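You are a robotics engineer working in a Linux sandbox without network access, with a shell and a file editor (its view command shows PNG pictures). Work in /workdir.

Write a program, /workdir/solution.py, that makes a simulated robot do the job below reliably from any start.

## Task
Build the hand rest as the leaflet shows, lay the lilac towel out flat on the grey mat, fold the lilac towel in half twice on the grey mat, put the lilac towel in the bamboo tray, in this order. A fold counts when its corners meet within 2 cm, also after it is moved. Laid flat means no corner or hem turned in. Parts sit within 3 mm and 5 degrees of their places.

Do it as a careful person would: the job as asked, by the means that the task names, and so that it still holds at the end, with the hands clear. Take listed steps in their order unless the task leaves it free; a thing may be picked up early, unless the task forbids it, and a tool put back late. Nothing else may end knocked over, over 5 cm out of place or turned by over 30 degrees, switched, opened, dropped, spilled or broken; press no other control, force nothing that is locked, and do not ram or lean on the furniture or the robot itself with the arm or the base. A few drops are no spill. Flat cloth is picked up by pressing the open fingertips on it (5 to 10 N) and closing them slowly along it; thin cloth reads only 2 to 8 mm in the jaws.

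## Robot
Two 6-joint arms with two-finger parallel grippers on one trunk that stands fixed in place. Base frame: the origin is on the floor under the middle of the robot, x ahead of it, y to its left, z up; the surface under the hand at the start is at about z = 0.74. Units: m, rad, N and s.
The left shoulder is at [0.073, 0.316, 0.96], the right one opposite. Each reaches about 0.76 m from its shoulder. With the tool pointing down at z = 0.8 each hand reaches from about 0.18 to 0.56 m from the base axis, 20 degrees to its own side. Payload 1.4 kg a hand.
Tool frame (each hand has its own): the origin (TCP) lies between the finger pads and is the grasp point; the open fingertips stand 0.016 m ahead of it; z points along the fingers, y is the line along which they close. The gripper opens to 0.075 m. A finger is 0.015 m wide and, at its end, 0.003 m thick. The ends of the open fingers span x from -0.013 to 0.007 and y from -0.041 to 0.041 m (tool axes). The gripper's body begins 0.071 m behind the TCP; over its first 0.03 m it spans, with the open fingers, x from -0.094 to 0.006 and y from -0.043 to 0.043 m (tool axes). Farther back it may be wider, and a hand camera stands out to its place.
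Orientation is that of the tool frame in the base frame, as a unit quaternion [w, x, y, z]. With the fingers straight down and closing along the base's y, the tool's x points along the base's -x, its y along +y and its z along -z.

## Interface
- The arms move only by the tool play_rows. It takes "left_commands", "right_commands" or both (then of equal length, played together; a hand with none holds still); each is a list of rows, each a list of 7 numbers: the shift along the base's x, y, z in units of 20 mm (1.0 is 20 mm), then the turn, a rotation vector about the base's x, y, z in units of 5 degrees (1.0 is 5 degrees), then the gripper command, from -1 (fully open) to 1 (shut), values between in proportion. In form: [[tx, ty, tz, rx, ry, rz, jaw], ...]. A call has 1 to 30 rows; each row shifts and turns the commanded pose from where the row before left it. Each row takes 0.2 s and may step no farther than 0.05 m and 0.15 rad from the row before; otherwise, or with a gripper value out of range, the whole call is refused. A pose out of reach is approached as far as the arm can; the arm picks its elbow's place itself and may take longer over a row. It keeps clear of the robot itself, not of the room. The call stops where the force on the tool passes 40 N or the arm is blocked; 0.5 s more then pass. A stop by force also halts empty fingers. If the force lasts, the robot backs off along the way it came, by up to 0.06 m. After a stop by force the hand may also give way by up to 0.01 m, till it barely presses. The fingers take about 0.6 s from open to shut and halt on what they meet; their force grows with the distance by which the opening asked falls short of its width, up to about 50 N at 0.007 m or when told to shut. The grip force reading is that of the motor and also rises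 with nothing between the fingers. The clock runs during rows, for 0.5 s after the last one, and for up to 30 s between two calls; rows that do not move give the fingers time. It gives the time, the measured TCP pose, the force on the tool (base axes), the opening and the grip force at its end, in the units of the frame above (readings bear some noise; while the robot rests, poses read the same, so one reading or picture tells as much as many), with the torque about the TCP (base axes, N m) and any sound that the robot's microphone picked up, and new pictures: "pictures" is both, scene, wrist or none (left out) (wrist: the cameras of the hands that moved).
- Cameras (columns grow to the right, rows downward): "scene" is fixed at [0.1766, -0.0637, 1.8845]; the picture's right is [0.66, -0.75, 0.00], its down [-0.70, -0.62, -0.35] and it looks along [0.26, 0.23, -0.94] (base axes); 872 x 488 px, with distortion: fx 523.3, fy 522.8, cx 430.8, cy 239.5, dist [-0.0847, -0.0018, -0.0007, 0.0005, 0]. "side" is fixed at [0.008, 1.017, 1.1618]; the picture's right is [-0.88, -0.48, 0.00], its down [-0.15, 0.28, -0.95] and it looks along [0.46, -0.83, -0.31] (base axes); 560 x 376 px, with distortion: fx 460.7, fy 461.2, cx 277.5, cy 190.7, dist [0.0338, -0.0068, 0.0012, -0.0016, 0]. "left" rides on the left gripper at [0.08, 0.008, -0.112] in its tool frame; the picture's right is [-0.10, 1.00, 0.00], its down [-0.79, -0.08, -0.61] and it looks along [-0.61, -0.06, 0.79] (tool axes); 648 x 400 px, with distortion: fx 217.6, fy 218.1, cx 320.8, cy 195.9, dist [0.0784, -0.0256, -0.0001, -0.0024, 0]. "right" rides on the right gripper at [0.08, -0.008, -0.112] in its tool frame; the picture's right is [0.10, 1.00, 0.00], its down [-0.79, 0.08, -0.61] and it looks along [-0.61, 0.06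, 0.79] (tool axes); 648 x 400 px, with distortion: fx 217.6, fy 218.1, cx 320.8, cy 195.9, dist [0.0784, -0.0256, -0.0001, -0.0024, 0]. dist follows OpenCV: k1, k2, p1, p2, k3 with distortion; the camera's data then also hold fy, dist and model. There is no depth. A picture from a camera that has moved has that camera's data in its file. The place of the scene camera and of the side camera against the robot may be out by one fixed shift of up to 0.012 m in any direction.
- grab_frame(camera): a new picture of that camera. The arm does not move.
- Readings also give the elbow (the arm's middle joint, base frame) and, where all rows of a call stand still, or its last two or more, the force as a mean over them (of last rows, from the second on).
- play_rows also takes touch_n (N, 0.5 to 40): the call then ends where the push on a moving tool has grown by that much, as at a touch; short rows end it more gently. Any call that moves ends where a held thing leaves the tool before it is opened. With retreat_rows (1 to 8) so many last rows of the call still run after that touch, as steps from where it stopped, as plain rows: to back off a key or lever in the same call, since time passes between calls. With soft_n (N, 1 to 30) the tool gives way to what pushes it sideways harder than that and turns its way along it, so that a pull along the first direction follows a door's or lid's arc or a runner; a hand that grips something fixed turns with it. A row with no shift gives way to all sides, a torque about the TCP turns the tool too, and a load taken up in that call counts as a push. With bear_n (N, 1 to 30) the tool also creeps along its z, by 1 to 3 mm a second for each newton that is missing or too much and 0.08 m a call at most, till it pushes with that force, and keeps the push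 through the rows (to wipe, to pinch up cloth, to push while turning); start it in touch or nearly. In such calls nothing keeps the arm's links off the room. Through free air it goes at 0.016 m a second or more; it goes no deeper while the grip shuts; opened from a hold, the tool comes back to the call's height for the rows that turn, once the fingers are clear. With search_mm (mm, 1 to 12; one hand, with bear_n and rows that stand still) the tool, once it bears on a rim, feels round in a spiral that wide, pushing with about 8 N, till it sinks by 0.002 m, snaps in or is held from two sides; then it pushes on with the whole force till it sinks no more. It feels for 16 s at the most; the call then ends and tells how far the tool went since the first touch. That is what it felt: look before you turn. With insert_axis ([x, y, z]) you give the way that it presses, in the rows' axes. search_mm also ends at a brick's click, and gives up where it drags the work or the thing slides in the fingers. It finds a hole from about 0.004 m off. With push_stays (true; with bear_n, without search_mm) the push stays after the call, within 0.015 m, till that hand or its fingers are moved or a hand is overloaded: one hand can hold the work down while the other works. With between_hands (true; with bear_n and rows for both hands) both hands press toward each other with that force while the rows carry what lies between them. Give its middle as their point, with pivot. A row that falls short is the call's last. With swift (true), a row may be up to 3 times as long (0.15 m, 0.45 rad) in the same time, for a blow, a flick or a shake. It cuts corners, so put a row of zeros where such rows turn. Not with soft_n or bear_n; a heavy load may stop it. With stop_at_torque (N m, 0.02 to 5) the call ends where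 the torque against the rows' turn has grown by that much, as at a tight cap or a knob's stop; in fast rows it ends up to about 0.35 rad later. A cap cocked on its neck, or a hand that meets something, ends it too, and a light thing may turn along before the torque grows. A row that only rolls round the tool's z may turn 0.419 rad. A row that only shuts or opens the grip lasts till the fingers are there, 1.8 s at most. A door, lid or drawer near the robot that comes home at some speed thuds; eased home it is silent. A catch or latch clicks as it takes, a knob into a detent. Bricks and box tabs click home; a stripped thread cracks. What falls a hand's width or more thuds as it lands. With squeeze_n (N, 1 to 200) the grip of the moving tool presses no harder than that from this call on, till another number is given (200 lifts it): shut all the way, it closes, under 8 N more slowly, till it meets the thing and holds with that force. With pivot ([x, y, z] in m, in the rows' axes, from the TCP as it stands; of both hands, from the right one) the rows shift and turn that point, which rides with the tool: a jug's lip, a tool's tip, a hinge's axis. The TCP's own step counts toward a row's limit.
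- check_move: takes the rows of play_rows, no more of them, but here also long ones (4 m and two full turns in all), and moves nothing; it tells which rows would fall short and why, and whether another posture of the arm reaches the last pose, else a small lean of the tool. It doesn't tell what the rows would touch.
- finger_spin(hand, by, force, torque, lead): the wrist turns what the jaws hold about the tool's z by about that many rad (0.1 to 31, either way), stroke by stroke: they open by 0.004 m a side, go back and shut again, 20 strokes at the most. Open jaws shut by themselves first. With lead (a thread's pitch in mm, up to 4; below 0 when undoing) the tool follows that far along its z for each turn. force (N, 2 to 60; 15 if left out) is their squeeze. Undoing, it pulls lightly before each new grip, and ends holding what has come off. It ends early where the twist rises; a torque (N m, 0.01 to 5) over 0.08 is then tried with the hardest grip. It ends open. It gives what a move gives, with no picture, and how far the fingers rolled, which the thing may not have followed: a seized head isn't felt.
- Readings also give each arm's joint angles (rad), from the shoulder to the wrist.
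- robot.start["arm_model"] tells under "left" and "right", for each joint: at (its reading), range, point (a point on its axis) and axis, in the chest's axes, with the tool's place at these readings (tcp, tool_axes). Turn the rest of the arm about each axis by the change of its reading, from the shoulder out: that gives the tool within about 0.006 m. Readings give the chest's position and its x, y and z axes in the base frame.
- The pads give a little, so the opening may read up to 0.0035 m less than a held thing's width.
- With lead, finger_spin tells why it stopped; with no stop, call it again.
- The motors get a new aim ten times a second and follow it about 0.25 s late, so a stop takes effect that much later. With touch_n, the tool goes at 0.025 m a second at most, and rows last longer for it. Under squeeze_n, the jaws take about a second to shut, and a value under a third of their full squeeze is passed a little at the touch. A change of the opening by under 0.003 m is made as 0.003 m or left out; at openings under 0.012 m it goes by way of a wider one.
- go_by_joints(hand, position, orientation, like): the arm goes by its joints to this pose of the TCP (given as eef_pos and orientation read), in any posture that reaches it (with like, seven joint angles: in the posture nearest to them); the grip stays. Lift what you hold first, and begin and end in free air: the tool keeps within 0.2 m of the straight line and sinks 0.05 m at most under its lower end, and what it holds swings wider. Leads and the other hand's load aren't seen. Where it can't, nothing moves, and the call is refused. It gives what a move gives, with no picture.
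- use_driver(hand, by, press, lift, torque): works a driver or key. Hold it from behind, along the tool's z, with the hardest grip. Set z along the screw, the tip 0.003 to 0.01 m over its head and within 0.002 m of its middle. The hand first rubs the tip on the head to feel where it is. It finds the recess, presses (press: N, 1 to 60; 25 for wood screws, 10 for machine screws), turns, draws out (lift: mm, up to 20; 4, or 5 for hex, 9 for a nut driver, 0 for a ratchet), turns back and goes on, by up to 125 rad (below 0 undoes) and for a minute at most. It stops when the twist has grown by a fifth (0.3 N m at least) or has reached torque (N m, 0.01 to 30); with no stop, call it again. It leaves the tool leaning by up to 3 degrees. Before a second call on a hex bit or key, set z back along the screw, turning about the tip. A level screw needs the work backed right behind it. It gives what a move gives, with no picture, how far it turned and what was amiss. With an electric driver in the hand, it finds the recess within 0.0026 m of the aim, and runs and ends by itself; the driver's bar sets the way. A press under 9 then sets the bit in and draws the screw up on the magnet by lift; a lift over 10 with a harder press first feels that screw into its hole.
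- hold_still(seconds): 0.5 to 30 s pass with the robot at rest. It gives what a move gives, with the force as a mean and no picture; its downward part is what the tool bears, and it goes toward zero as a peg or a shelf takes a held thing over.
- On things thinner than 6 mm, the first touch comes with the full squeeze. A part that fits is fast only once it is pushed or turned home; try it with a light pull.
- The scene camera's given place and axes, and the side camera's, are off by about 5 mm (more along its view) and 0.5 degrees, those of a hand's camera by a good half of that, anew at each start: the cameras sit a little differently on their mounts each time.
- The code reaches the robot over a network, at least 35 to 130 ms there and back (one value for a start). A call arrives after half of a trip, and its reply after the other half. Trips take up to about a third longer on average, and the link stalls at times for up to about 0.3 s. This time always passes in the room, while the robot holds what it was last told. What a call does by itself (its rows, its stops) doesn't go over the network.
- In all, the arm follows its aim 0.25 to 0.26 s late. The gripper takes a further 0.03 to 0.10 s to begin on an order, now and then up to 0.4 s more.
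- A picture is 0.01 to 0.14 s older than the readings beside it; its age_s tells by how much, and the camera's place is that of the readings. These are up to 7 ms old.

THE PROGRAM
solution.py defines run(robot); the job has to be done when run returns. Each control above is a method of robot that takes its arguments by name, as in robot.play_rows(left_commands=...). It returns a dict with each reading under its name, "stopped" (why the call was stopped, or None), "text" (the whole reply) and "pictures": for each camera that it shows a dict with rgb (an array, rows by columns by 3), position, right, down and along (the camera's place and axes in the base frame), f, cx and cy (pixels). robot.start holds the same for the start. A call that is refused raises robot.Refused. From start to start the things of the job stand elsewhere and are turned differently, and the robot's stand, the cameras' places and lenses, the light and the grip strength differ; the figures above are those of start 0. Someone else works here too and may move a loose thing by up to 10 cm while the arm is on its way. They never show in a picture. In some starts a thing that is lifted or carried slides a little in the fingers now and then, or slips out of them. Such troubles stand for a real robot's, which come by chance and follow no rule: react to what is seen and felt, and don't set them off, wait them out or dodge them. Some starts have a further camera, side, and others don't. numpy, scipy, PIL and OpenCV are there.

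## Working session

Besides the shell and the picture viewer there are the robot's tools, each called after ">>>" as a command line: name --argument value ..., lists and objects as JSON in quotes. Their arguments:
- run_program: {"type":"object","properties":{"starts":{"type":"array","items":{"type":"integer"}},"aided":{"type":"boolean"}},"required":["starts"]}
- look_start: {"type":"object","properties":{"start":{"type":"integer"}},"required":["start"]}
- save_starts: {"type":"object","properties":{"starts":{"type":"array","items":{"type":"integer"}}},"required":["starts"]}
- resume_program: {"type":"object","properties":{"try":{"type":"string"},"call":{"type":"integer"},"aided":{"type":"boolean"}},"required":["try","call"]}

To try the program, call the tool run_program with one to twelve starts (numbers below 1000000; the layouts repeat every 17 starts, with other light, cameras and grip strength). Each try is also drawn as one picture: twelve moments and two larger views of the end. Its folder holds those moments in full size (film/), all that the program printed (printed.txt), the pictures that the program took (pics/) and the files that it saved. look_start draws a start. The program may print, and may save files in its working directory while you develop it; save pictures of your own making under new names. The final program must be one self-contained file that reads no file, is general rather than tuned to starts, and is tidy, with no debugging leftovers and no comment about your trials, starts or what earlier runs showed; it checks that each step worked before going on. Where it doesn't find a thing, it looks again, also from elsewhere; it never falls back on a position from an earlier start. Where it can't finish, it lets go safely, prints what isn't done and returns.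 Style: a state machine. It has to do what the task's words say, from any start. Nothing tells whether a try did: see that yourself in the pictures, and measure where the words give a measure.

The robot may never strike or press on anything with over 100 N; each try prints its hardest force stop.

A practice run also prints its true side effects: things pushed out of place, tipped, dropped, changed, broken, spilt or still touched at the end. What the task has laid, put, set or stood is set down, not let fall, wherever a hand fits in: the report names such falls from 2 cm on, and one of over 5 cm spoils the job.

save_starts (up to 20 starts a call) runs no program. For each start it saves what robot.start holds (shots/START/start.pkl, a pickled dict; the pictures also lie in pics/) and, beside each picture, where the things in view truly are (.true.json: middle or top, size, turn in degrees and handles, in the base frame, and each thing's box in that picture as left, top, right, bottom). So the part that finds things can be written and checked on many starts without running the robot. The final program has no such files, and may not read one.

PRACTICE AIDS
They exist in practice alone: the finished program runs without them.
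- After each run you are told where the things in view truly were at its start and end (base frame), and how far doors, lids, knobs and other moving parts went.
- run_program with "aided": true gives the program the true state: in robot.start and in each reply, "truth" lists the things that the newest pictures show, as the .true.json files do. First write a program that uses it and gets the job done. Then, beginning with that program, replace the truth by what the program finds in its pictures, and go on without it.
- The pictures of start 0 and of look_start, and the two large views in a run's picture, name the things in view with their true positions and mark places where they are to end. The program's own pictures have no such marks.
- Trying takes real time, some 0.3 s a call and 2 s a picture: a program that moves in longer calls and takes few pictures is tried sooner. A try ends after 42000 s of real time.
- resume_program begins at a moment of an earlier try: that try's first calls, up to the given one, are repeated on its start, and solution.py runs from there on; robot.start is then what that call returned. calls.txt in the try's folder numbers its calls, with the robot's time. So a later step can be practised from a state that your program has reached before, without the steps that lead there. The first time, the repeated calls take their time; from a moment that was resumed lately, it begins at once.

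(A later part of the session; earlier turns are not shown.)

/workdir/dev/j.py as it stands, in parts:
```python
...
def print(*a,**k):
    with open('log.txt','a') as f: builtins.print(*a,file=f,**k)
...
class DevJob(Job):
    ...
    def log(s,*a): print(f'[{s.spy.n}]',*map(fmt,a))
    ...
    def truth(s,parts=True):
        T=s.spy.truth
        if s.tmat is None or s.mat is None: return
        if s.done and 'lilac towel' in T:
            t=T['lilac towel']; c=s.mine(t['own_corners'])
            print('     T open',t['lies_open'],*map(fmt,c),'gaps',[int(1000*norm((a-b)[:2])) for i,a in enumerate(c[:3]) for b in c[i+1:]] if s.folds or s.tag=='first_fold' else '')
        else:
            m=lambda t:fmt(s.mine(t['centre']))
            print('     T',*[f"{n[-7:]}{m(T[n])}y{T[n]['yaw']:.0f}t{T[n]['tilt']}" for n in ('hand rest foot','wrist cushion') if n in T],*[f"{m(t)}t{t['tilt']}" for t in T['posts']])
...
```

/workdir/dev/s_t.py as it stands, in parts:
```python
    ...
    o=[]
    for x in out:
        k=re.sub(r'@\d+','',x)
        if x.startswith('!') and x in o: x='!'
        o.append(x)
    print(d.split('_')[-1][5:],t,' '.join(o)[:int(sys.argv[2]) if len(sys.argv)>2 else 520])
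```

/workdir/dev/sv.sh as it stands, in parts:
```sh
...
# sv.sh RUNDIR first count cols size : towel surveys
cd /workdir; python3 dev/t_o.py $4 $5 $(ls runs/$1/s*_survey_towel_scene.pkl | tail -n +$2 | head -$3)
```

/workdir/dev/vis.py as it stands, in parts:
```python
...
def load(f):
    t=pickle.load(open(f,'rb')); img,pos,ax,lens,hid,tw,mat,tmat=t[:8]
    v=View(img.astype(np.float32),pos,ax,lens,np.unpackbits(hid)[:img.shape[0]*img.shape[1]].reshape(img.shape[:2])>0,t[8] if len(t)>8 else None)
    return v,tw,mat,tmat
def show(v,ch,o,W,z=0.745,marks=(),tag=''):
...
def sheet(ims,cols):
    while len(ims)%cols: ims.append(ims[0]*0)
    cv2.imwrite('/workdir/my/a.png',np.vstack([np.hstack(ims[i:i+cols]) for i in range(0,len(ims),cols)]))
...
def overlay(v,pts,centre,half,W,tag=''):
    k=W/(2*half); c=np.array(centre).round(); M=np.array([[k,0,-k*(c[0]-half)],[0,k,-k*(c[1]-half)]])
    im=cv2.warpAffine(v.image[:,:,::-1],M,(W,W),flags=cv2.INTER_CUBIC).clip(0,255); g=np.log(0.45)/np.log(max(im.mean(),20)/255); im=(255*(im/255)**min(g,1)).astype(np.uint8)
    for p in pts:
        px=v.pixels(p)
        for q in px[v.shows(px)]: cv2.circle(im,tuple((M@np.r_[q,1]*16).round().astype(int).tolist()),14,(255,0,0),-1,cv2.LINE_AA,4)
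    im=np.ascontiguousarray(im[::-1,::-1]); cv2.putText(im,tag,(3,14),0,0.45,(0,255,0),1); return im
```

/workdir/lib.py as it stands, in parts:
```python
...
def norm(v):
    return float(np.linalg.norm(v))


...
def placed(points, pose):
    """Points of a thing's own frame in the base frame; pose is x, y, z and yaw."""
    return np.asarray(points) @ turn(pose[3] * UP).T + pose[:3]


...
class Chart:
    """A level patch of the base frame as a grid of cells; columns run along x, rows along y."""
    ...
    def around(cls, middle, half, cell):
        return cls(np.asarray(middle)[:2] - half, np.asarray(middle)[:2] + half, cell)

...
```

>>> run_program --starts '[0,1,2,3,4,6,9,10,13,15,16,7]' --aided true

```text
start 0: the program ran to its end; ended at 272 s after 200 calls; force stops 1, the hardest at 40 N; side effects: none; picture: runs/035_start0/film.png
truly, at the start (base frame, m): hand rest foot middle [0.501, 0.342, 0.75], turned -159.0 degrees; wrist cushion middle [0.499, 0.481, 0.76], turned -3.0 degrees; gold post middle [0.276, 0.423, 0.772], turned 84.0 degrees; gold post middle [0.305, 0.332, 0.772], turned -16.0 degrees; gold post middle [0.288, 0.472, 0.772], turned -135.0 degrees; lilac towel middle [0.339, -0.218, 0.76], its own corners [[0.403, -0.126, 0.743], [0.368, -0.259, 0.743], [0.385, -0.331, 0.743], [0.221, -0.157, 0.749]], 36% lying open; grey mat top [0.412, 0.1, 0.741], turned -90.0 degrees; tray top [0.577, -0.23, 0.745], turned -90.0 degrees; bamboo tray middle [0.577, -0.23, 0.752], turned -90.0 degrees
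truly, at the end (base frame, m): hand rest foot middle [0.377, 0.603, 0.749], turned -159.0 degrees; wrist cushion middle [0.499, 0.481, 0.76], turned -3.0 degrees; gold post middle [0.377, 0.604, 0.78], turned 98.0 degrees; gold post middle [0.312, 0.579, 0.78], turned 26.0 degrees; gold post middle [0.427, 0.613, 0.769], turned -47.0 degrees; lilac towel middle [0.339, -0.218, 0.76], its own corners [[0.403, -0.126, 0.743], [0.368, -0.259, 0.743], [0.385, -0.331, 0.743], [0.221, -0.157, 0.749]], 36% lying open; grey mat top [0.412, 0.1, 0.741], turned -90.0 degrees; tray top [0.577, -0.23, 0.745], turned -90.0 degrees

start 1: the program ran to its end; ended at 610 s after 372 calls; force stops 0; side effects: none; picture: runs/035_start1/film.png
truly, at the start (base frame, m): hand rest foot middle [0.505, 0.261, 0.75], turned -171.0 degrees; wrist cushion middle [0.525, 0.435, 0.76], turned 7.0 degrees; gold post middle [0.376, 0.37, 0.772], turned -170.0 degrees; gold post middle [0.597, 0.348, 0.772], turned 2.0 degrees; gold post middle [0.32, 0.334, 0.772], turned 140.0 degrees; lilac towel middle [0.421, -0.288, 0.761], its own corners [[0.495, -0.207, 0.743], [0.45, -0.32, 0.742], [0.476, -0.394, 0.754], [0.302, -0.215, 0.749]], 32% lying open; grey mat top [0.512, 0.05, 0.741], turned -90.0 degrees; tray top [0.677, -0.28, 0.745], turned -90.0 degrees
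truly, at the end (base frame, m): hand rest foot middle [0.429, 0.558, 0.749], turned -141.0 degrees; wrist cushion middle [0.43, 0.559, 0.821], turned 38.0 degrees; gold post middle [0.484, 0.602, 0.779], turned -147.0 degrees; gold post middle [0.375, 0.515, 0.779], turned 24.0 degrees; gold post middle [0.429, 0.558, 0.779], turned 170.0 degrees; lilac towel middle [0.408, 0.032, 0.748], its own corners [[0.331, -0.111, 0.744], [0.326, -0.106, 0.745], [0.345, 0.183, 0.753], [0.352, 0.176, 0.745]], 52% lying open; grey mat top [0.512, 0.05, 0.741], turned -90.0 degrees; tray top [0.677, -0.28, 0.745], turned -90.0 degrees

start 2: the program ran to its end; ended at 556 s after 317 calls; force stops 0; side effects: none; picture: runs/035_start2/film.png
truly, at the start (base frame, m): hand rest foot middle [0.381, 0.238, 0.749], turned 84.0 degrees; wrist cushion middle [0.63, 0.198, 0.76], turned 3.0 degrees; gold post middle [0.485, 0.31, 0.772], turned -2.0 degrees; gold post middle [0.636, 0.278, 0.772], turned -178.0 degrees; gold post middle [0.346, 0.414, 0.772], turned -141.0 degrees; lilac towel middle [0.43, -0.365, 0.759], its own corners [[0.523, -0.297, 0.743], [0.468, -0.412, 0.743], [0.462, -0.482, 0.745], [0.324, -0.272, 0.749]], 36% lying open; grey mat top [0.512, -0.05, 0.741], turned -90.0 degrees; tray top [0.677, -0.38, 0.745], turned -90.0 degrees
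truly, at the end (base frame, m): hand rest foot middle [0.397, 0.347, 0.749], turned 54.0 degrees; wrist cushion middle [0.396, 0.347, 0.821], turned 53.0 degrees; gold post middle [0.439, 0.404, 0.779], turned 11.0 degrees; gold post middle [0.397, 0.347, 0.779], turned -168.0 degrees; gold post middle [0.355, 0.291, 0.779], turned -164.0 degrees; lilac towel middle [0.41, -0.03, 0.748], its own corners [[0.336, -0.173, 0.744], [0.323, -0.165, 0.744], [0.357, 0.124, 0.753], [0.343, 0.116, 0.747]], 52% lying open; grey mat top [0.512, -0.05, 0.741], turned -90.0 degrees; tray top [0.677, -0.38, 0.745], turned -90.0 degrees

start 3: the program ran to its end; ended at 787 s after 465 calls; force stops 0; side effects: none; picture: runs/035_start3/film.png
truly, at the start (base frame, m): hand rest foot middle [0.641, 0.435, 0.749], turned 78.0 degrees; wrist cushion middle [0.494, 0.513, 0.76], turned 64.0 degrees; gold post middle [0.383, 0.397, 0.772], turned -6.0 degrees; gold post middle [0.342, 0.414, 0.772], turned 12.0 degrees; gold post middle [0.388, 0.564, 0.772], turned -144.0 degrees; lilac towel middle [0.442, -0.239, 0.759], its own corners [[0.511, -0.144, 0.743], [0.48, -0.274, 0.743], [0.515, -0.323, 0.746], [0.297, -0.2, 0.75]], 35% lying open; grey mat top [0.512, 0.1, 0.741], turned -90.0 degrees; tray top [0.677, -0.23, 0.745], turned -90.0 degrees
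truly, at the end (base frame, m): hand rest foot middle [0.46, 0.458, 0.749], turned 160.0 degrees; wrist cushion middle [0.46, 0.458, 0.821], turned -20.0 degrees; gold post middle [0.525, 0.435, 0.779], turned 82.0 degrees; gold post middle [0.459, 0.458, 0.779], turned 10.0 degrees; gold post middle [0.393, 0.482, 0.779], turned -155.0 degrees; lilac towel middle [0.49, 0.063, 0.754], its own corners [[0.642, 0.181, 0.747], [0.39, 0.095, 0.752], [0.297, 0.003, 0.756], [0.483, 0.102, 0.754]], 37% lying open; grey mat top [0.512, 0.1, 0.741], turned -90.0 degrees; tray top [0.677, -0.23, 0.745], turned -90.0 degrees

start 4: the program ran to its end; ended at 668 s after 431 calls; force stops 0; side effects: none; picture: runs/035_start4/film.png
truly, at the start (base frame, m): hand rest foot middle [0.438, 0.254, 0.749], turned 3.0 degrees; wrist cushion middle [0.497, 0.426, 0.76], turned 62.0 degrees; gold post middle [0.285, 0.263, 0.772], turned -144.0 degrees; gold post middle [0.32, 0.411, 0.772], turned -6.0 degrees; gold post middle [0.262, 0.48, 0.772], turned 33.0 degrees; lilac towel middle [0.353, -0.375, 0.76], its own corners [[0.427, -0.286, 0.743], [0.387, -0.411, 0.743], [0.424, -0.462, 0.746], [0.212, -0.331, 0.751]], 34% lying open; grey mat top [0.412, 0.0, 0.741], turned -90.0 degrees; tray top [0.577, -0.33, 0.745], turned -90.0 degrees; leaflet middle [0.74, 0.274, 0.873], turned -83.0 degrees
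truly, at the end (base frame, m): hand rest foot middle [0.409, 0.541, 0.749], turned 33.0 degrees; wrist cushion middle [0.409, 0.542, 0.821], turned 33.0 degrees; gold post middle [0.351, 0.504, 0.779], turned -96.0 degrees; gold post middle [0.469, 0.58, 0.779], turned 5.0 degrees; gold post middle [0.409, 0.542, 0.779], turned 6.0 degrees; lilac towel middle [0.383, 0.0, 0.756], its own corners [[0.382, 0.025, 0.744], [0.249, 0.041, 0.744], [0.387, 0.025, 0.75], [0.58, -0.004, 0.754]], 45% lying open; grey mat top [0.412, 0.0, 0.741], turned -90.0 degrees; tray top [0.577, -0.33, 0.745], turned -90.0 degrees

start 6: the program ran to its end; ended at 567 s after 323 calls; force stops 0; side effects: none; picture: runs/035_start6/film.png
truly, at the start (base frame, m): hand rest foot middle [0.553, 0.252, 0.75], turned 123.0 degrees; wrist cushion middle [0.565, 0.485, 0.76], turned 18.0 degrees; gold post middle [0.395, 0.343, 0.772], turned 165.0 degrees; gold post middle [0.336, 0.367, 0.772], turned -79.0 degrees; gold post middle [0.376, 0.445, 0.772], turned 54.0 degrees; lilac towel middle [0.381, -0.246, 0.76], its own corners [[0.458, -0.172, 0.744], [0.412, -0.275, 0.742], [0.43, -0.348, 0.749], [0.272, -0.162, 0.749]], 32% lying open; grey mat top [0.462, 0.05, 0.741], turned -90.0 degrees; tray top [0.627, -0.28, 0.745], turned -90.0 degrees
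truly, at the end (base frame, m): hand rest foot middle [0.376, 0.556, 0.749], turned -147.0 degrees; wrist cushion middle [0.375, 0.555, 0.821], turned 34.0 degrees; gold post middle [0.317, 0.517, 0.779], turned -160.0 degrees; gold post middle [0.376, 0.555, 0.779], turned -54.0 degrees; gold post middle [0.434, 0.594, 0.779], turned 29.0 degrees; lilac towel middle [0.358, 0.037, 0.748], its own corners [[0.278, 0.168, 0.744], [0.293, -0.114, 0.754], [0.296, -0.106, 0.755], [0.297, 0.183, 0.761]], 50% lying open; grey mat top [0.462, 0.05, 0.741], turned -90.0 degrees; tray top [0.627, -0.28, 0.745], turned -90.0 degrees

start 9: the program ran to its end; ended at 482 s after 315 calls; force stops 0; side effects: none; picture: runs/035_start9/film.png
truly, at the start (base frame, m): hand rest foot middle [0.358, 0.209, 0.75], turned -142.0 degrees; wrist cushion middle [0.518, 0.466, 0.76], turned -54.0 degrees; gold post middle [0.486, 0.254, 0.772], turned 67.0 degrees; gold post middle [0.331, 0.426, 0.772], turned -113.0 degrees; gold post middle [0.549, 0.217, 0.772], turned 18.0 degrees; lilac towel middle [0.331, -0.374, 0.76], its own corners [[0.396, -0.282, 0.743], [0.375, -0.415, 0.742], [0.401, -0.467, 0.744], [0.184, -0.339, 0.748]], 37% lying open; grey mat top [0.412, 0.0, 0.741], turned -90.0 degrees; tray top [0.577, -0.33, 0.745], turned -90.0 degrees
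truly, at the end (base frame, m): hand rest foot middle [0.364, 0.352, 0.749], turned -173.0 degrees; wrist cushion middle [0.365, 0.352, 0.821], turned 7.0 degrees; gold post middle [0.295, 0.343, 0.779], turned 82.0 degrees; gold post middle [0.434, 0.36, 0.78], turned -128.0 degrees; gold post middle [0.364, 0.351, 0.779], turned 14.0 degrees; lilac towel middle [0.587, -0.309, 0.764], its own corners [[0.515, -0.254, 0.756], [0.553, -0.216, 0.764], [0.513, -0.261, 0.76], [0.516, -0.257, 0.75]], 24% lying open; grey mat top [0.412, 0.0, 0.741], turned -90.0 degrees; tray top [0.577, -0.33, 0.745], turned -90.0 degrees

start 10: the program ran to its end; ended at 580 s after 376 calls; force stops 0; side effects: none; picture: runs/035_start10/film.png
truly, at the start (base frame, m): hand rest foot middle [0.406, 0.179, 0.75], turned -71.0 degrees; wrist cushion middle [0.452, 0.402, 0.76], turned 105.0 degrees; gold post middle [0.28, 0.196, 0.772], turned -83.0 degrees; gold post middle [0.315, 0.314, 0.772], turned 177.0 degrees; gold post middle [0.269, 0.285, 0.772], turned -50.0 degrees; lilac towel middle [0.335, -0.423, 0.76], its own corners [[0.387, -0.315, 0.743], [0.398, -0.442, 0.743], [0.424, -0.491, 0.746], [0.201, -0.398, 0.749]], 32% lying open; grey mat top [0.412, -0.05, 0.741], turned -90.0 degrees; tray top [0.577, -0.38, 0.745], turned -90.0 degrees
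truly, at the end (base frame, m): hand rest foot middle [0.303, 0.455, 0.749], turned 65.0 degrees; wrist cushion middle [0.303, 0.456, 0.821], turned 65.0 degrees; gold post middle [0.273, 0.392, 0.779], turned -38.0 degrees; gold post middle [0.333, 0.518, 0.779], turned -150.0 degrees; gold post middle [0.303, 0.455, 0.779], turned -17.0 degrees; lilac towel middle [0.386, -0.025, 0.755], its own corners [[0.414, -0.025, 0.744], [0.384, 0.159, 0.758], [0.324, -0.002, 0.747], [0.289, -0.196, 0.753]], 55% lying open; grey mat top [0.412, -0.05, 0.741], turned -90.0 degrees; tray top [0.577, -0.38, 0.745], turned -90.0 degrees

start 13: the program ran to its end; ended at 432 s after 283 calls; force stops 0; side effects: none; picture: runs/035_start13/film.png
truly, at the start (base frame, m): hand rest foot middle [0.543, 0.184, 0.75], turned 22.0 degrees; wrist cushion middle [0.484, 0.371, 0.76], turned 153.0 degrees; gold post middle [0.354, 0.191, 0.772], turned 122.0 degrees; gold post middle [0.307, 0.284, 0.772], turned 37.0 degrees; gold post middle [0.328, 0.425, 0.772], turned 48.0 degrees; lilac towel middle [0.406, -0.406, 0.76], its own corners [[0.474, -0.311, 0.743], [0.444, -0.439, 0.743], [0.47, -0.498, 0.749], [0.274, -0.355, 0.75]], 33% lying open; grey mat top [0.462, -0.05, 0.741], turned -90.0 degrees; tray top [0.627, -0.38, 0.745], turned -90.0 degrees
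truly, at the end (base frame, m): hand rest foot middle [0.45, 0.289, 0.749], turned -23.0 degrees; wrist cushion middle [0.449, 0.29, 0.821], turned 156.0 degrees; gold post middle [0.513, 0.262, 0.779], turned 136.0 degrees; gold post middle [0.449, 0.29, 0.779], turned 38.0 degrees; gold post middle [0.385, 0.318, 0.779], turned 27.0 degrees; lilac towel middle [0.629, -0.383, 0.761], its own corners [[0.557, -0.339, 0.763], [0.557, -0.318, 0.751], [0.547, -0.345, 0.75], [0.546, -0.371, 0.748]], 24% lying open; grey mat top [0.462, -0.05, 0.741], turned -90.0 degrees; tray top [0.627, -0.38, 0.745], turned -90.0 degrees

start 15: the program ran to its end; ended at 793 s after 599 calls; force stops 1, the hardest at 40 N; side effects: none; picture: runs/035_start15/film.png
truly, at the start (base frame, m): hand rest foot middle [0.577, 0.367, 0.75], turned 45.0 degrees; wrist cushion middle [0.411, 0.507, 0.76], turned 1.0 degrees; gold post middle [0.421, 0.426, 0.772], turned -106.0 degrees; gold post middle [0.339, 0.568, 0.772], turned 125.0 degrees; gold post middle [0.347, 0.389, 0.772], turned -55.0 degrees; lilac towel middle [0.451, -0.23, 0.761], its own corners [[0.549, -0.17, 0.743], [0.489, -0.274, 0.743], [0.484, -0.34, 0.75], [0.357, -0.132, 0.75]], 30% lying open; grey mat top [0.512, 0.15, 0.741], turned -90.0 degrees; tray top [0.677, -0.18, 0.745], turned -90.0 degrees
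truly, at the end (base frame, m): hand rest foot middle [0.417, 0.523, 0.749], turned 30.0 degrees; wrist cushion middle [0.417, 0.522, 0.821], turned 30.0 degrees; gold post middle [0.417, 0.523, 0.779], turned -93.0 degrees; gold post middle [0.478, 0.558, 0.779], turned 113.0 degrees; gold post middle [0.356, 0.488, 0.779], turned -42.0 degrees; lilac towel middle [0.669, -0.176, 0.762], its own corners [[0.61, -0.122, 0.774], [0.599, -0.099, 0.766], [0.618, -0.106, 0.748], [0.618, -0.134, 0.748]], 25% lying open; grey mat top [0.512, 0.15, 0.741], turned -90.0 degrees; tray top [0.677, -0.18, 0.745], turned -90.0 degrees

start 16: the program ran to its end; ended at 631 s after 398 calls; force stops 0; side effects: none; picture: runs/035_start16/film.png
truly, at the start (base frame, m): hand rest foot middle [0.55, 0.405, 0.749], turned -6.0 degrees; wrist cushion middle [0.522, 0.624, 0.76], turned -84.0 degrees; gold post middle [0.317, 0.486, 0.772], turned 125.0 degrees; gold post middle [0.415, 0.543, 0.772], turned -125.0 degrees; gold post middle [0.361, 0.43, 0.772], turned -21.0 degrees; lilac towel middle [0.385, -0.184, 0.76], its own corners [[0.463, -0.1, 0.743], [0.417, -0.221, 0.742], [0.448, -0.274, 0.746], [0.255, -0.127, 0.749]], 34% lying open; grey mat top [0.462, 0.15, 0.741], turned -90.0 degrees; tray top [0.627, -0.18, 0.745], turned -90.0 degrees
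truly, at the end (base frame, m): hand rest foot middle [0.336, 0.636, 0.749], turned 54.0 degrees; wrist cushion middle [0.336, 0.636, 0.821], turned -125.0 degrees; gold post middle [0.336, 0.636, 0.779], turned 139.0 degrees; gold post middle [0.377, 0.693, 0.779], turned 161.0 degrees; gold post middle [0.295, 0.579, 0.779], turned 5.0 degrees; lilac towel middle [0.395, 0.163, 0.757], its own corners [[0.322, 0.225, 0.744], [0.296, 0.228, 0.76], [0.492, 0.072, 0.755], [0.471, 0.004, 0.746]], 41% lying open; grey mat top [0.462, 0.15, 0.741], turned -90.0 degrees; tray top [0.627, -0.18, 0.745], turned -90.0 degrees

start 7: the program ran to its end; ended at 435 s after 273 calls; force stops 0; side effects: none; picture: runs/035_start7/film.png
truly, at the start (base frame, m): hand rest foot middle [0.443, 0.247, 0.749], turned -165.0 degrees; wrist cushion middle [0.509, 0.427, 0.76], turned 13.0 degrees; gold post middle [0.282, 0.334, 0.772], turned 173.0 degrees; gold post middle [0.312, 0.422, 0.772], turned 31.0 degrees; gold post middle [0.301, 0.253, 0.772], turned -93.0 degrees; lilac towel middle [0.416, -0.357, 0.761], its own corners [[0.507, -0.294, 0.743], [0.453, -0.402, 0.743], [0.451, -0.466, 0.748], [0.314, -0.263, 0.75]], 32% lying open; grey mat top [0.462, 0.0, 0.741], turned -90.0 degrees; tray top [0.627, -0.33, 0.745], turned -90.0 degrees
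truly, at the end (base frame, m): hand rest foot middle [0.448, 0.316, 0.749], turned 180.0 degrees; wrist cushion middle [0.448, 0.316, 0.821], turned 0.0 degrees; gold post middle [0.449, 0.316, 0.779], turned 166.0 degrees; gold post middle [0.378, 0.316, 0.779], turned 9.0 degrees; gold post middle [0.518, 0.315, 0.779], turned -80.0 degrees; lilac towel middle [0.624, -0.322, 0.76], its own corners [[0.553, -0.261, 0.762], [0.555, -0.242, 0.748], [0.54, -0.27, 0.749], [0.539, -0.307, 0.75]], 28% lying open; grey mat top [0.462, 0.0, 0.741], turned -90.0 degrees; tray top [0.627, -0.33, 0.745], turned -90.0 degrees
```

```bash
cd /workdir && python3 - <<'E'
s=open('dev/s_t.py').read()
s=s.replace("    print(d.split('_')[-1][5:],t,' '.join(out))","""    o=[]
    for x in out:
        k=re.sub(r'@\\d+','',x)
        if x.startswith('!') and x in o: x='!'
        o.append(x)
    print(d.split('_')[-1][5:],t,' '.join(o)[:int(sys.argv[2]) if len(sys.argv)>2 else 520])""")
open('dev/s_t.py','w').write(s)
E
python3 dev/s_t.py 035
```

```text
0 t=251.9 k F !(the foot is not in the hand) F ! F p p p !(not all parts of the hand rest show) ! ! ! ! ! ! ! ! ! ! ! ! ! ! ! ! ! ! ! ! ! ! ! ! ! !(build the hand rest, lay the towel out flat,)
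1 t=610.0 k k F p p p !(the post is not in the hand) p c @237:0.32 dragr @251:0.95 hang @274:0.97 F1 @297:0.52g9 F2 !(a corner of the towel is not where it was) @305:0.52g9 F2 ! @311:0.52g9 F2 ! @317:0.52g9 F2 ! @323:0.52g9 F2 ! @329:0.52g9 F2 ! @335:0.52g9 F2 ! @341:0.52g9 F2 ! @347:0.52g9 F2 ! @353:0.52g9 F2 ! @359:0.52g9 F2 ! @365:0.52g9 F2 ! @371:0.52g9 !(fold the towel again, put the towel in the t)
2 t=555.6 k F p p p c @188:0.36 dragr @202:0.97 !(a hand did not get down to the towel) @212:0.97 hang @243:0.99 F1 @266:0.52g16 F2 !(a corner of the towel is not where it was) @272:0.52g16 F2 ! @276:0.52g16 F2 ! @280:0.52g16 F2 ! @284:0.52g16 F2 ! @288:0.52g16 F2 ! @292:0.52g16 F2 ! @296:0.52g16 F2 ! @300:0.52g16 F2 ! @304:0.52g16 F2 ! @308:0.52g16 F2 ! @312:0.52g16 F2 ! @316:0.52g16 !(fold the towel again, put the towel in the t)
3 t=781.4 k C F !(the foot is not in the hand) F p p p c @218:0.35 dragr @232:0.95 !(the towel slipped out of the fingers) @255:0.32 dragl @269:0.4 dragr @284:0.43 dragl @300:0.51 dragr @316:0.66 hang @338:0.74 hang @361:0.97 F1 @384:0.52g13 F2 !(a corner of the towel is not where it was) @392:0.52g13 F2 @408:0.27g23 TRAY w3.6 !(the fingers did not get all layers of the fo) @423:0.24 dragl @446:0.38 dragl @463:0.37 !(lay the towel out flat, fold the towel once,)
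4 t=661.9 k F p p !(the post did not meet its seat) S p p c @223:0.34 dragr !(a hand did not get down to the towel) @228:0.34 dragr ! @233:0.34 dragr !(the towel slipped out of the fingers) @247:0.53 hang @269:0.97 F1 @292:0.51g16 F2 @310:0.26g17 TRAY w3.9 !(the fingers did not get all layers of the fo) @325:0.25 dragl @348:0.37 dragl @365:0.32 dragr @381:0.37 dragr @397:0.41 dragl !(a hand with the towel was stopped on its way) @414:0.37 dragr @429:0.45 !(lay the towel out flat, fold the towel once,)
6 t=567.0 k F p p p c @181:0.32 dragr @195:0.93 !(a hand did not get down to the towel) @204:0.93 hang @225:0.98 F1 @248:0.5g24 F2 !(a corner of the towel is not where it was) @256:0.5g24 F2 ! @262:0.5g24 F2 ! @268:0.5g24 F2 ! @274:0.5g24 F2 ! @280:0.5g24 F2 ! @286:0.5g24 F2 ! @292:0.5g24 F2 ! @298:0.5g24 F2 ! @304:0.5g24 F2 ! @310:0.5g24 F2 ! @316:0.5g24 F2 ! @322:0.5g24 !(fold the towel again, put the towel in the t)
7 t=434.8 k F p p p c @173:0.32 dragr @187:0.96 hang @210:0.97 F1 @232:0.51g19 F2 @250:0.28g39 TRAY w7.1 @271:0.28g66 CHECK
9 t=481.5 k F p p p !(the post is not in the hand) p c @206:0.37 dragr !(a corner of the towel could not be pinched) @210:0.37 dragr @224:0.58 hang @248:0.98 F1 @271:0.51g16 F2 !(a corner of the towel is not where it was) @276:0.51g16 F2 @292:0.28g34 TRAY w8.9 @313:0.24g60 CHECK
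10 t=575.8 k F F p p p c @198:0.32 dragr !(a hand did not get down to the towel) @203:0.32 dragr ! @208:0.32 dragr @231:0.49 hang @255:0.98 F1 @277:0.51 dragl @295:0.36 dragl !(the way is out of the left hand's reach) @311:0.34 dragr @326:0.39 dragr @342:0.49 dragl @358:0.61 dragl @374:0.55 !(lay the towel out flat, fold the towel once,)
13 t=431.4 k F p p p c @185:0.33 dragr @199:0.96 hang @222:1.0 F1 @244:0.5g14 F2 @262:0.28g21 TRAY w7.3 @281:0.24g54 CHECK
15 t=792.5 k C !(the cushion is not where it was) C F p p p c !(the cushion would not go home) c @453:0.3 dragr @467:0.96 !(a corner of the towel is not where it was) @497:0.96 hang @528:0.98 F1 @551:0.53g24 F2 @569:0.28g28 TRAY ! @575:0.28g28 TRAY ! @579:0.28g28 TRAY w11.3 @597:0.25g39 CHECK
16 t=628.0 k F p p p c @177:0.34 dragr @191:0.93 hang @214:0.99 F1 @237:0.53g25 F2 @255:0.3 dragl @270:0.37 dragl !(the way is out of the left hand's reach) @285:0.29 dragl @300:0.41 dragl @325:0.42 dragl @341:0.4 dragl @366:0.38 dragl ! @381:0.4 dragl @396:0.41 !(lay the towel out flat, fold the towel once,)
```

```bash
cd /workdir && cat > dev/s_f.py <<'E'
from vis import *
import re
# corners after each fold, relative to the near-left / near-right corners when flat
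def parse(l): return np.array([[int(x) for x in m.split()] for m in re.findall(r'\(([-\d ]+)\)',l)])
for d in sorted(glob.glob(f'/workdir/runs/{sys.argv[1]}_start*'),key=lambda d:int(d.split('start')[1])):
    L=open(d+'/log.txt').read().split('\n'); st=None; order=None; out=''; last=None; seen=set()
    f=lambda v:'%d,%d'%tuple(v[:2])
    for i,l in enumerate(L):
        if l.startswith('== '):
            st=l.split()[1]
            if st=='first_fold':
                c=last; m=c.mean(0); order=[int(np.argmax((c-m)[:,:2]@v)) for v in ([-1,1],[1,1],[1,-1],[-1,-1])]; c=c[order]
                out+=f"\n {d.split('start')[1]:>2} flat nl {f(c[0])} fl {f(c[1]-c[0])} fr {f(c[2]-c[0])} nr {f(c[3]-c[0])}"; flat=c; seen=set()
            if st in('first_fold','second_fold','put_away'): act=st
            if st=='spread_towel': order=None
        if l.startswith('     T open'):
            last=c=parse(l); tag=L[i-1].split()[1]
            if order is None or tag in('trouble',): continue
            c=c[order]
            if tag=='area' and (act,c.tobytes()) in seen: continue
            seen.add((act,c.tobytes()))
            if act=='first_fold' and tag in('folded','area'): out+=f" | F1{'h' if tag=='folded' else ''} L {f(c[1]-c[0])} R {f(c[2]-c[3])}"+(f" (moved {f(c[0]-flat[0])} {f(c[3]-flat[3])})" if tag=='area' else '')
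            elif act!='first_fold' and tag in('folded','area','over','down','pinched') and (tag!='pinched' or act=='put_away'):
                if tag=='area' and norm(c[3]-c[0])>150: continue
                out+=f"\n      {act[:3]} {tag[:4]} "+' '.join(f(c[k]-c[0])+(',%d'%(c[k]-c[0])[2]) for k in (1,2,3))
    print(out,end='')
E
python3 dev/s_f.py 035; echo; grep -h -B3 "did not get down" runs/035_*/log.txt | grep "stop\|!!" | cut -c1-220
```

```text
  1 flat nl 339,178 fl 298,-2 fr 276,-298 nr -11,-282 | F1h L 18,-4 R 33,20 | F1 L -7,7 R -5,5 (moved 5,2 -3,-3)
  2 flat nl 347,114 fl 296,-8 fr 285,-305 nr -4,-284 | F1h L 27,0 R 31,18 | F1 L 14,8 R -13,8 (moved 2,1 -1,-4)
  3 flat nl 340,225 fl 285,5 fr 289,-292 nr -7,-284 | F1h L 32,1 R 27,17 | F1 L -5,9 R -13,1 (moved -6,0 1,-1)
      sec fold -5,8,5 8,-3,56 14,-17,50
      sec area -6,9,5 -8,13,13 0,-9,21
      put pinc -7,9,4 -12,10,11 -3,-18,19
      put area -7,9,4 -12,10,11 -3,-18,18
  4 flat nl 213,118 fl 291,5 fr 304,-292 nr 8,-281 | F1h L 28,-5 R 24,19 | F1 L 3,13 R -12,12 (moved -1,1 0,-1)
      sec fold 2,13,12 -1,13,18 16,-7,38
      sec area -1,15,4 -3,14,10 10,3,18
      put pinc 0,15,4 -3,14,10 10,1,18
  6 flat nl 294,164 fl 279,31 fr 302,-267 nr 7,-279 | F1h L 35,5 R 22,15 | F1 L 20,15 R 3,8 (moved -6,3 1,0)
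  7 flat nl 297,126 fl 297,0 fr 287,-297 nr 1,-283 | F1h L 26,1 R 22,21 | F1 L 15,12 R 8,8 (moved 0,0 -4,-2)
      sec fold 14,9,7 40,16,19 29,2,22
      sec area 14,9,6 35,18,5 28,2,19
      put pinc 13,9,7 33,18,6 27,3,20
      put over 1,17,-1 18,33,-9 14,44,19
      put down 1,37,-1 16,64,-2 14,45,13
      put area 1,37,-1 16,65,-2 14,46,12
  9 flat nl 239,126 fl 296,14 fr 287,-283 nr -3,-283 | F1h L 24,0 R 24,19 | F1 L 12,11 R 12,11 (moved 1,2 0,0)
      sec fold 12,11,4 33,11,4 18,-6,12
      sec area 12,11,2 33,11,2 17,-6,10
      put pinc 10,11,3 32,12,5 15,-6,14
      put over -8,-3,10 24,27,7 -10,28,49
      put down -2,3,6 38,42,14 -1,0,11
      put area -1,3,6 36,41,14 -3,-4,10
 10 flat nl 268,132 fl 283,-8 fr 291,-306 nr -6,-292 | F1h L 26,-4 R 24,15 | F1 L 17,2 R 20,11 (moved 0,0 2,0)
 13 flat nl 289,124 fl 296,11 fr 303,-286 nr 7,-289 | F1h L 25,2 R 25,23 | F1 L 11,10 R 2,14 (moved 2,1 0,0)
      sec fold 10,7,9 18,8,21 24,-6,31
      sec area 10,8,8 14,8,14 21,-2,19
      put pinc 10,7,7 14,9,14 17,-7,20
      put over 7,18,-6 20,25,-10 19,33,20
      put down 1,26,2 11,53,2 11,32,15
      put area 1,26,2 11,53,3 11,32,15
 15 flat nl 352,275 fl 294,-1 fr 284,-298 nr 3,-286 | F1h L 31,3 R 34,27 | F1 L -17,-9 R -24,-2 (moved -1,0 -6,-3)
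      sec fold -17,-9,6 -9,-22,49 9,-30,36
      sec area -17,-9,-3 -22,0,14 -1,-20,18
      put area -17,-9,-3 -22,0,14 -1,-20,18
      put pinc -17,-9,-3 -23,-1,14 -1,-22,18
      put over -3,27,-2 -2,40,5 4,51,36
      put down 0,28,0 -19,34,17 -9,11,27
      put area 0,28,0 -19,35,18 -8,12,26
 16 flat nl 285,295 fl 294,11 fr 300,-287 nr 7,-285 | F1h L 24,5 R 20,26 | F1 L 4,12 R -24,10 (moved -1,-1 2,-5)
      sec fold 4,9,5 12,-3,10 -21,-132,18
      sec area 4,9,5 8,-2,11 -21,-132,18
   !! 202 ["right hand out of reach, approached as far as the arm can: row 2 (row 2: the arm would meet the robot's body; short by 0.024 m and 0.017 rad)"]
   !! 207 ["right hand out of reach, approached as far as the arm can: row 2 (row 2: the arm would meet the robot's body; short by 0.024 m and 0.017 rad)"]
   !! 210 ["left hand out of reach, approached as far as the arm can: row 2 (row 2: the arm would meet the robot's body; short by 0.009 m and 0.017 rad)"]
   !! 227 ["right hand out of reach, approached as far as the arm can: row 2 (row 2: the arm would meet the robot's body; short by 0.015 m and 0.017 rad)"]
   !! 232 ["right hand out of reach, approached as far as the arm can: row 2 (row 2: the arm would meet the robot's body; short by 0.014 m and 0.017 rad)"]
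   !! 202 ["right hand out of reach, approached as far as the arm can: row 2 (row 2: the arm would meet the robot's body; short by 0.028 m and 0.035 rad)"]
```

```bash
cd /workdir && cat > dev/t_z.py <<'E'
from vis import *
# t_z.py cols size half files : zoomed top views round the towel
ims=[]
for f in sys.argv[4:]:
    v,tw,mat,tmat=load(f); c=placed(np.array(tw['own_corners'])-tmat[:3],mat); W=int(sys.argv[2]); h=float(sys.argv[3])
    tag=f.split('/')[-2].replace('start','')+' '+os.path.basename(f)[:12]
    if f.endswith('scene.pkl'):
        m=placed(np.array(tw['centre'])-tmat[:3],mat); ims.append(show(v,Chart.around(m,h,0.001),None,W,z=0.752,marks=c,tag=tag))
    else: ims.append(overlay(v,[c],[324,200],200,W,tag))
sheet(ims,int(sys.argv[1]))
E
F=""; for k in 7 9 13 15; do d=runs/035_start$k; a=$(ls $d/s*_folded_*.pkl | tail -3); n=$(ls $d/s*_folded_*.pkl | tail -1); b=$(ls $d/s*_scene.pkl | awk -v n=$n '$0>n' | head -1); F="$F $a $b $(ls $d/s*_down_right.pkl) $(ls $d/s*_scene.pkl | tail -1)"; done; python3 dev/t_z.py 6 330 0.125 $F
```

```text
(no output)
```

View /workdir/my/a.png

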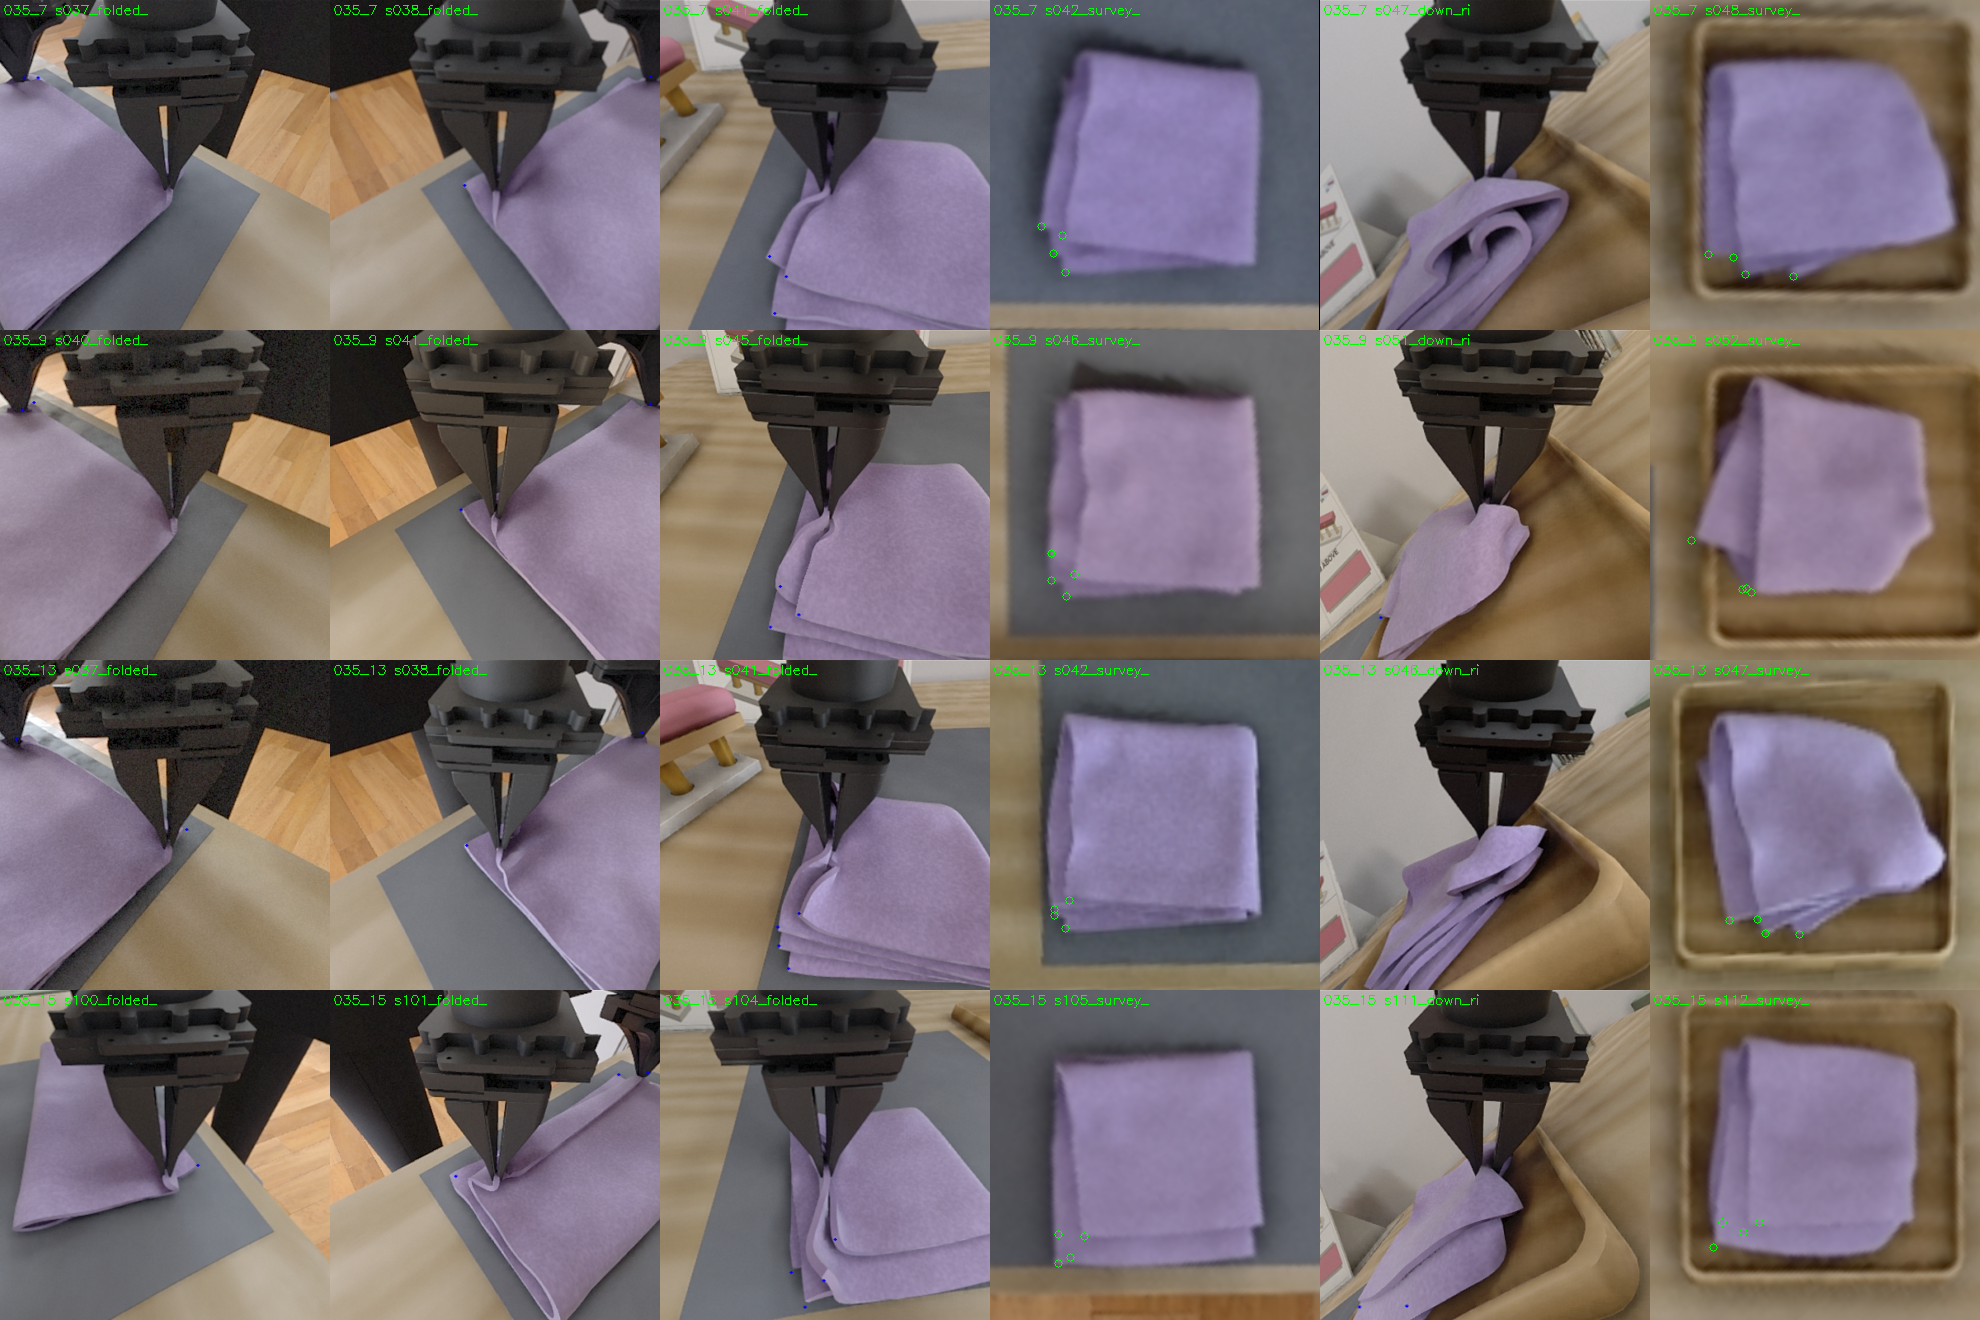

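```bash
cd /workdir && for k in 7 9 13 16; do grep -v "tray 0" runs/035_start$k/log.txt > /tmp/l; n=$(grep -n "== second_fold" /tmp/l | tail -1 | cut -d: -f1); sed -n "$((n-1)),+9p" /tmp/l | grep -v "^==" | sed 's/gaps.*//' | cut -c1-120; done; grep -B12 "slipped" runs/035_start3/log.txt | cut -c1-150 | grep -v tray;  grep -B8 "slipped" runs/035_start4/log.txt | cut -c1-150
```

```text
     T open 0.51 (294 -159 744) (302 -151 758) (312 138 754) (297 126 748) 
[237] look right (457 131 745) (5 5 -0) 0.767
[237] look right (322 142 745) (23 0 0) 0.17
[239] look right (292 -159 745) (-8 5 -0) 0.788
[239] look right (443 -167 745) (-1 7 -0) 0.886
[246] pinched s40 r p=(366 -145 758) w=4.2
     T open 0.5 (297 -161 745) (300 -152 762) (311 135 755) (297 126 748) 
[248] folded s41 r p=(390 107 764) w=3.6
     T open 0.27 (326 128 770) (337 142 767) (311 135 755) (297 126 748) 
     T open 0.51 (252 139 757) (248 -146 764) (236 -157 751) (240 128 751) 
[279] look right (396 138 745) (0 -0 -0) 0.835
[279] look right (258 142 745) (16 -1 0) 0.199
[281] look right (234 -157 745) (-3 4 -0) 0.566
[281] look right (385 -157 745) (-1 6 -0) 0.904
[288] pinched s44 r p=(310 -142 760) w=4.1
     T open 0.5 (252 138 757) (246 -141 770) (237 -156 755) (240 128 751) 
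[290] folded s45 r p=(326 113 764) w=3.0
     T open 0.27 (252 139 756) (273 139 756) (258 122 764) (240 128 752) 
     T open 0.5 (296 -165 748) (298 -151 750) (302 135 755) (291 125 747) 
[249] look right (447 130 745) (2 -2 -0) 0.736
[249] look right (305 138 745) (14 -1 -0) 0.237
[251] look right (295 -166 745) (-7 -0 -0) 0.813
[251] look right (448 -166 745) (1 1 -0) 0.895
   !stop 255 stopped in row 10 (right hand): the held thing left the tool; the commanded pose is now the measured one
[258] pinched s40 r p=(365 -151 762) w=4.0
     T open 0.49 (299 -166 750) (291 -153 752) (301 132 755) (291 125 748) 
[260] folded s41 r p=(374 105 762) w=4.0
     T open 0.53 (294 5 746) (270 15 745) (288 306 752) (284 294 748) 
[242] look left (432 298 745) (-3 -8 -0) 0.738
[242] look left (287 305 745) (-2 -8 -0) 0.641
[244] look left (273 18 745) (8 13 -0) 0.271
[244] look left (435 3 745) (9 3 -0) 0.788
   !stop 248 stopped in row 10 (left hand): the held thing left the tool; the commanded pose is now the measured one
[251] pinched s40 l p=(360 15 759) w=2.5
     T open 0.52 (296 3 747) (268 11 745) (289 303 755) (284 294 750) 
[253] folded s41 l p=(359 274 765) w=2.5
== survey_towel call 232 t=340.9 real=401
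   s32 area 0.95
     T open 0.95 (603 -19 744) (348 -156 743) (258 113 685) (479 244 757) gaps 
== spread_towel call 235 t=349.3 real=408
[235] pair 0.398 (482 247 745) (603 -18 745)
[237] look left (484 248 745) (2 1 0) 0.81
[238] look right (605 -19 745) (3 -1 0) 0.96
[247] pinched s34 l p=(475 229 751) w=2.5 r p=(588 -10 754) w=0.4
     T open 0.94 (588 -9 749) (348 -156 743) (258 113 685) (475 232 763) gaps 
[250] trouble s36 l p=(696 221 1060) w=2.5 r p=(697 -41 1063) w=0.2
     T open 0.13 (698 -38 1060) (674 -45 777) (691 250 786) (683 220 1068) gaps 
spread towel: the towel slipped out of the fingers
[234] pair 0
[234] drag 0.219 right (381 -272 745) (383 168 741)
[236] look right (378 -267 745) (-3 5 0) 0.736
[243] pinched s32 r p=(373 -287 755) w=2.5
     T open 0.34 (395 -291 747) (365 -420 743) (401 -471 746) (189 -341 750) gaps 
   !stop 244 stopped in row 18 (right hand): the held thing left the tool; the commanded pose is now the measured one
[245] trouble s33 r p=(384 144 781) w=0.0
     T open 0.53 (399 93 744) (420 -192 745) (432 -235 745) (207 -70 751) gaps 
spread towel: the towel slipped out of the fingers
```

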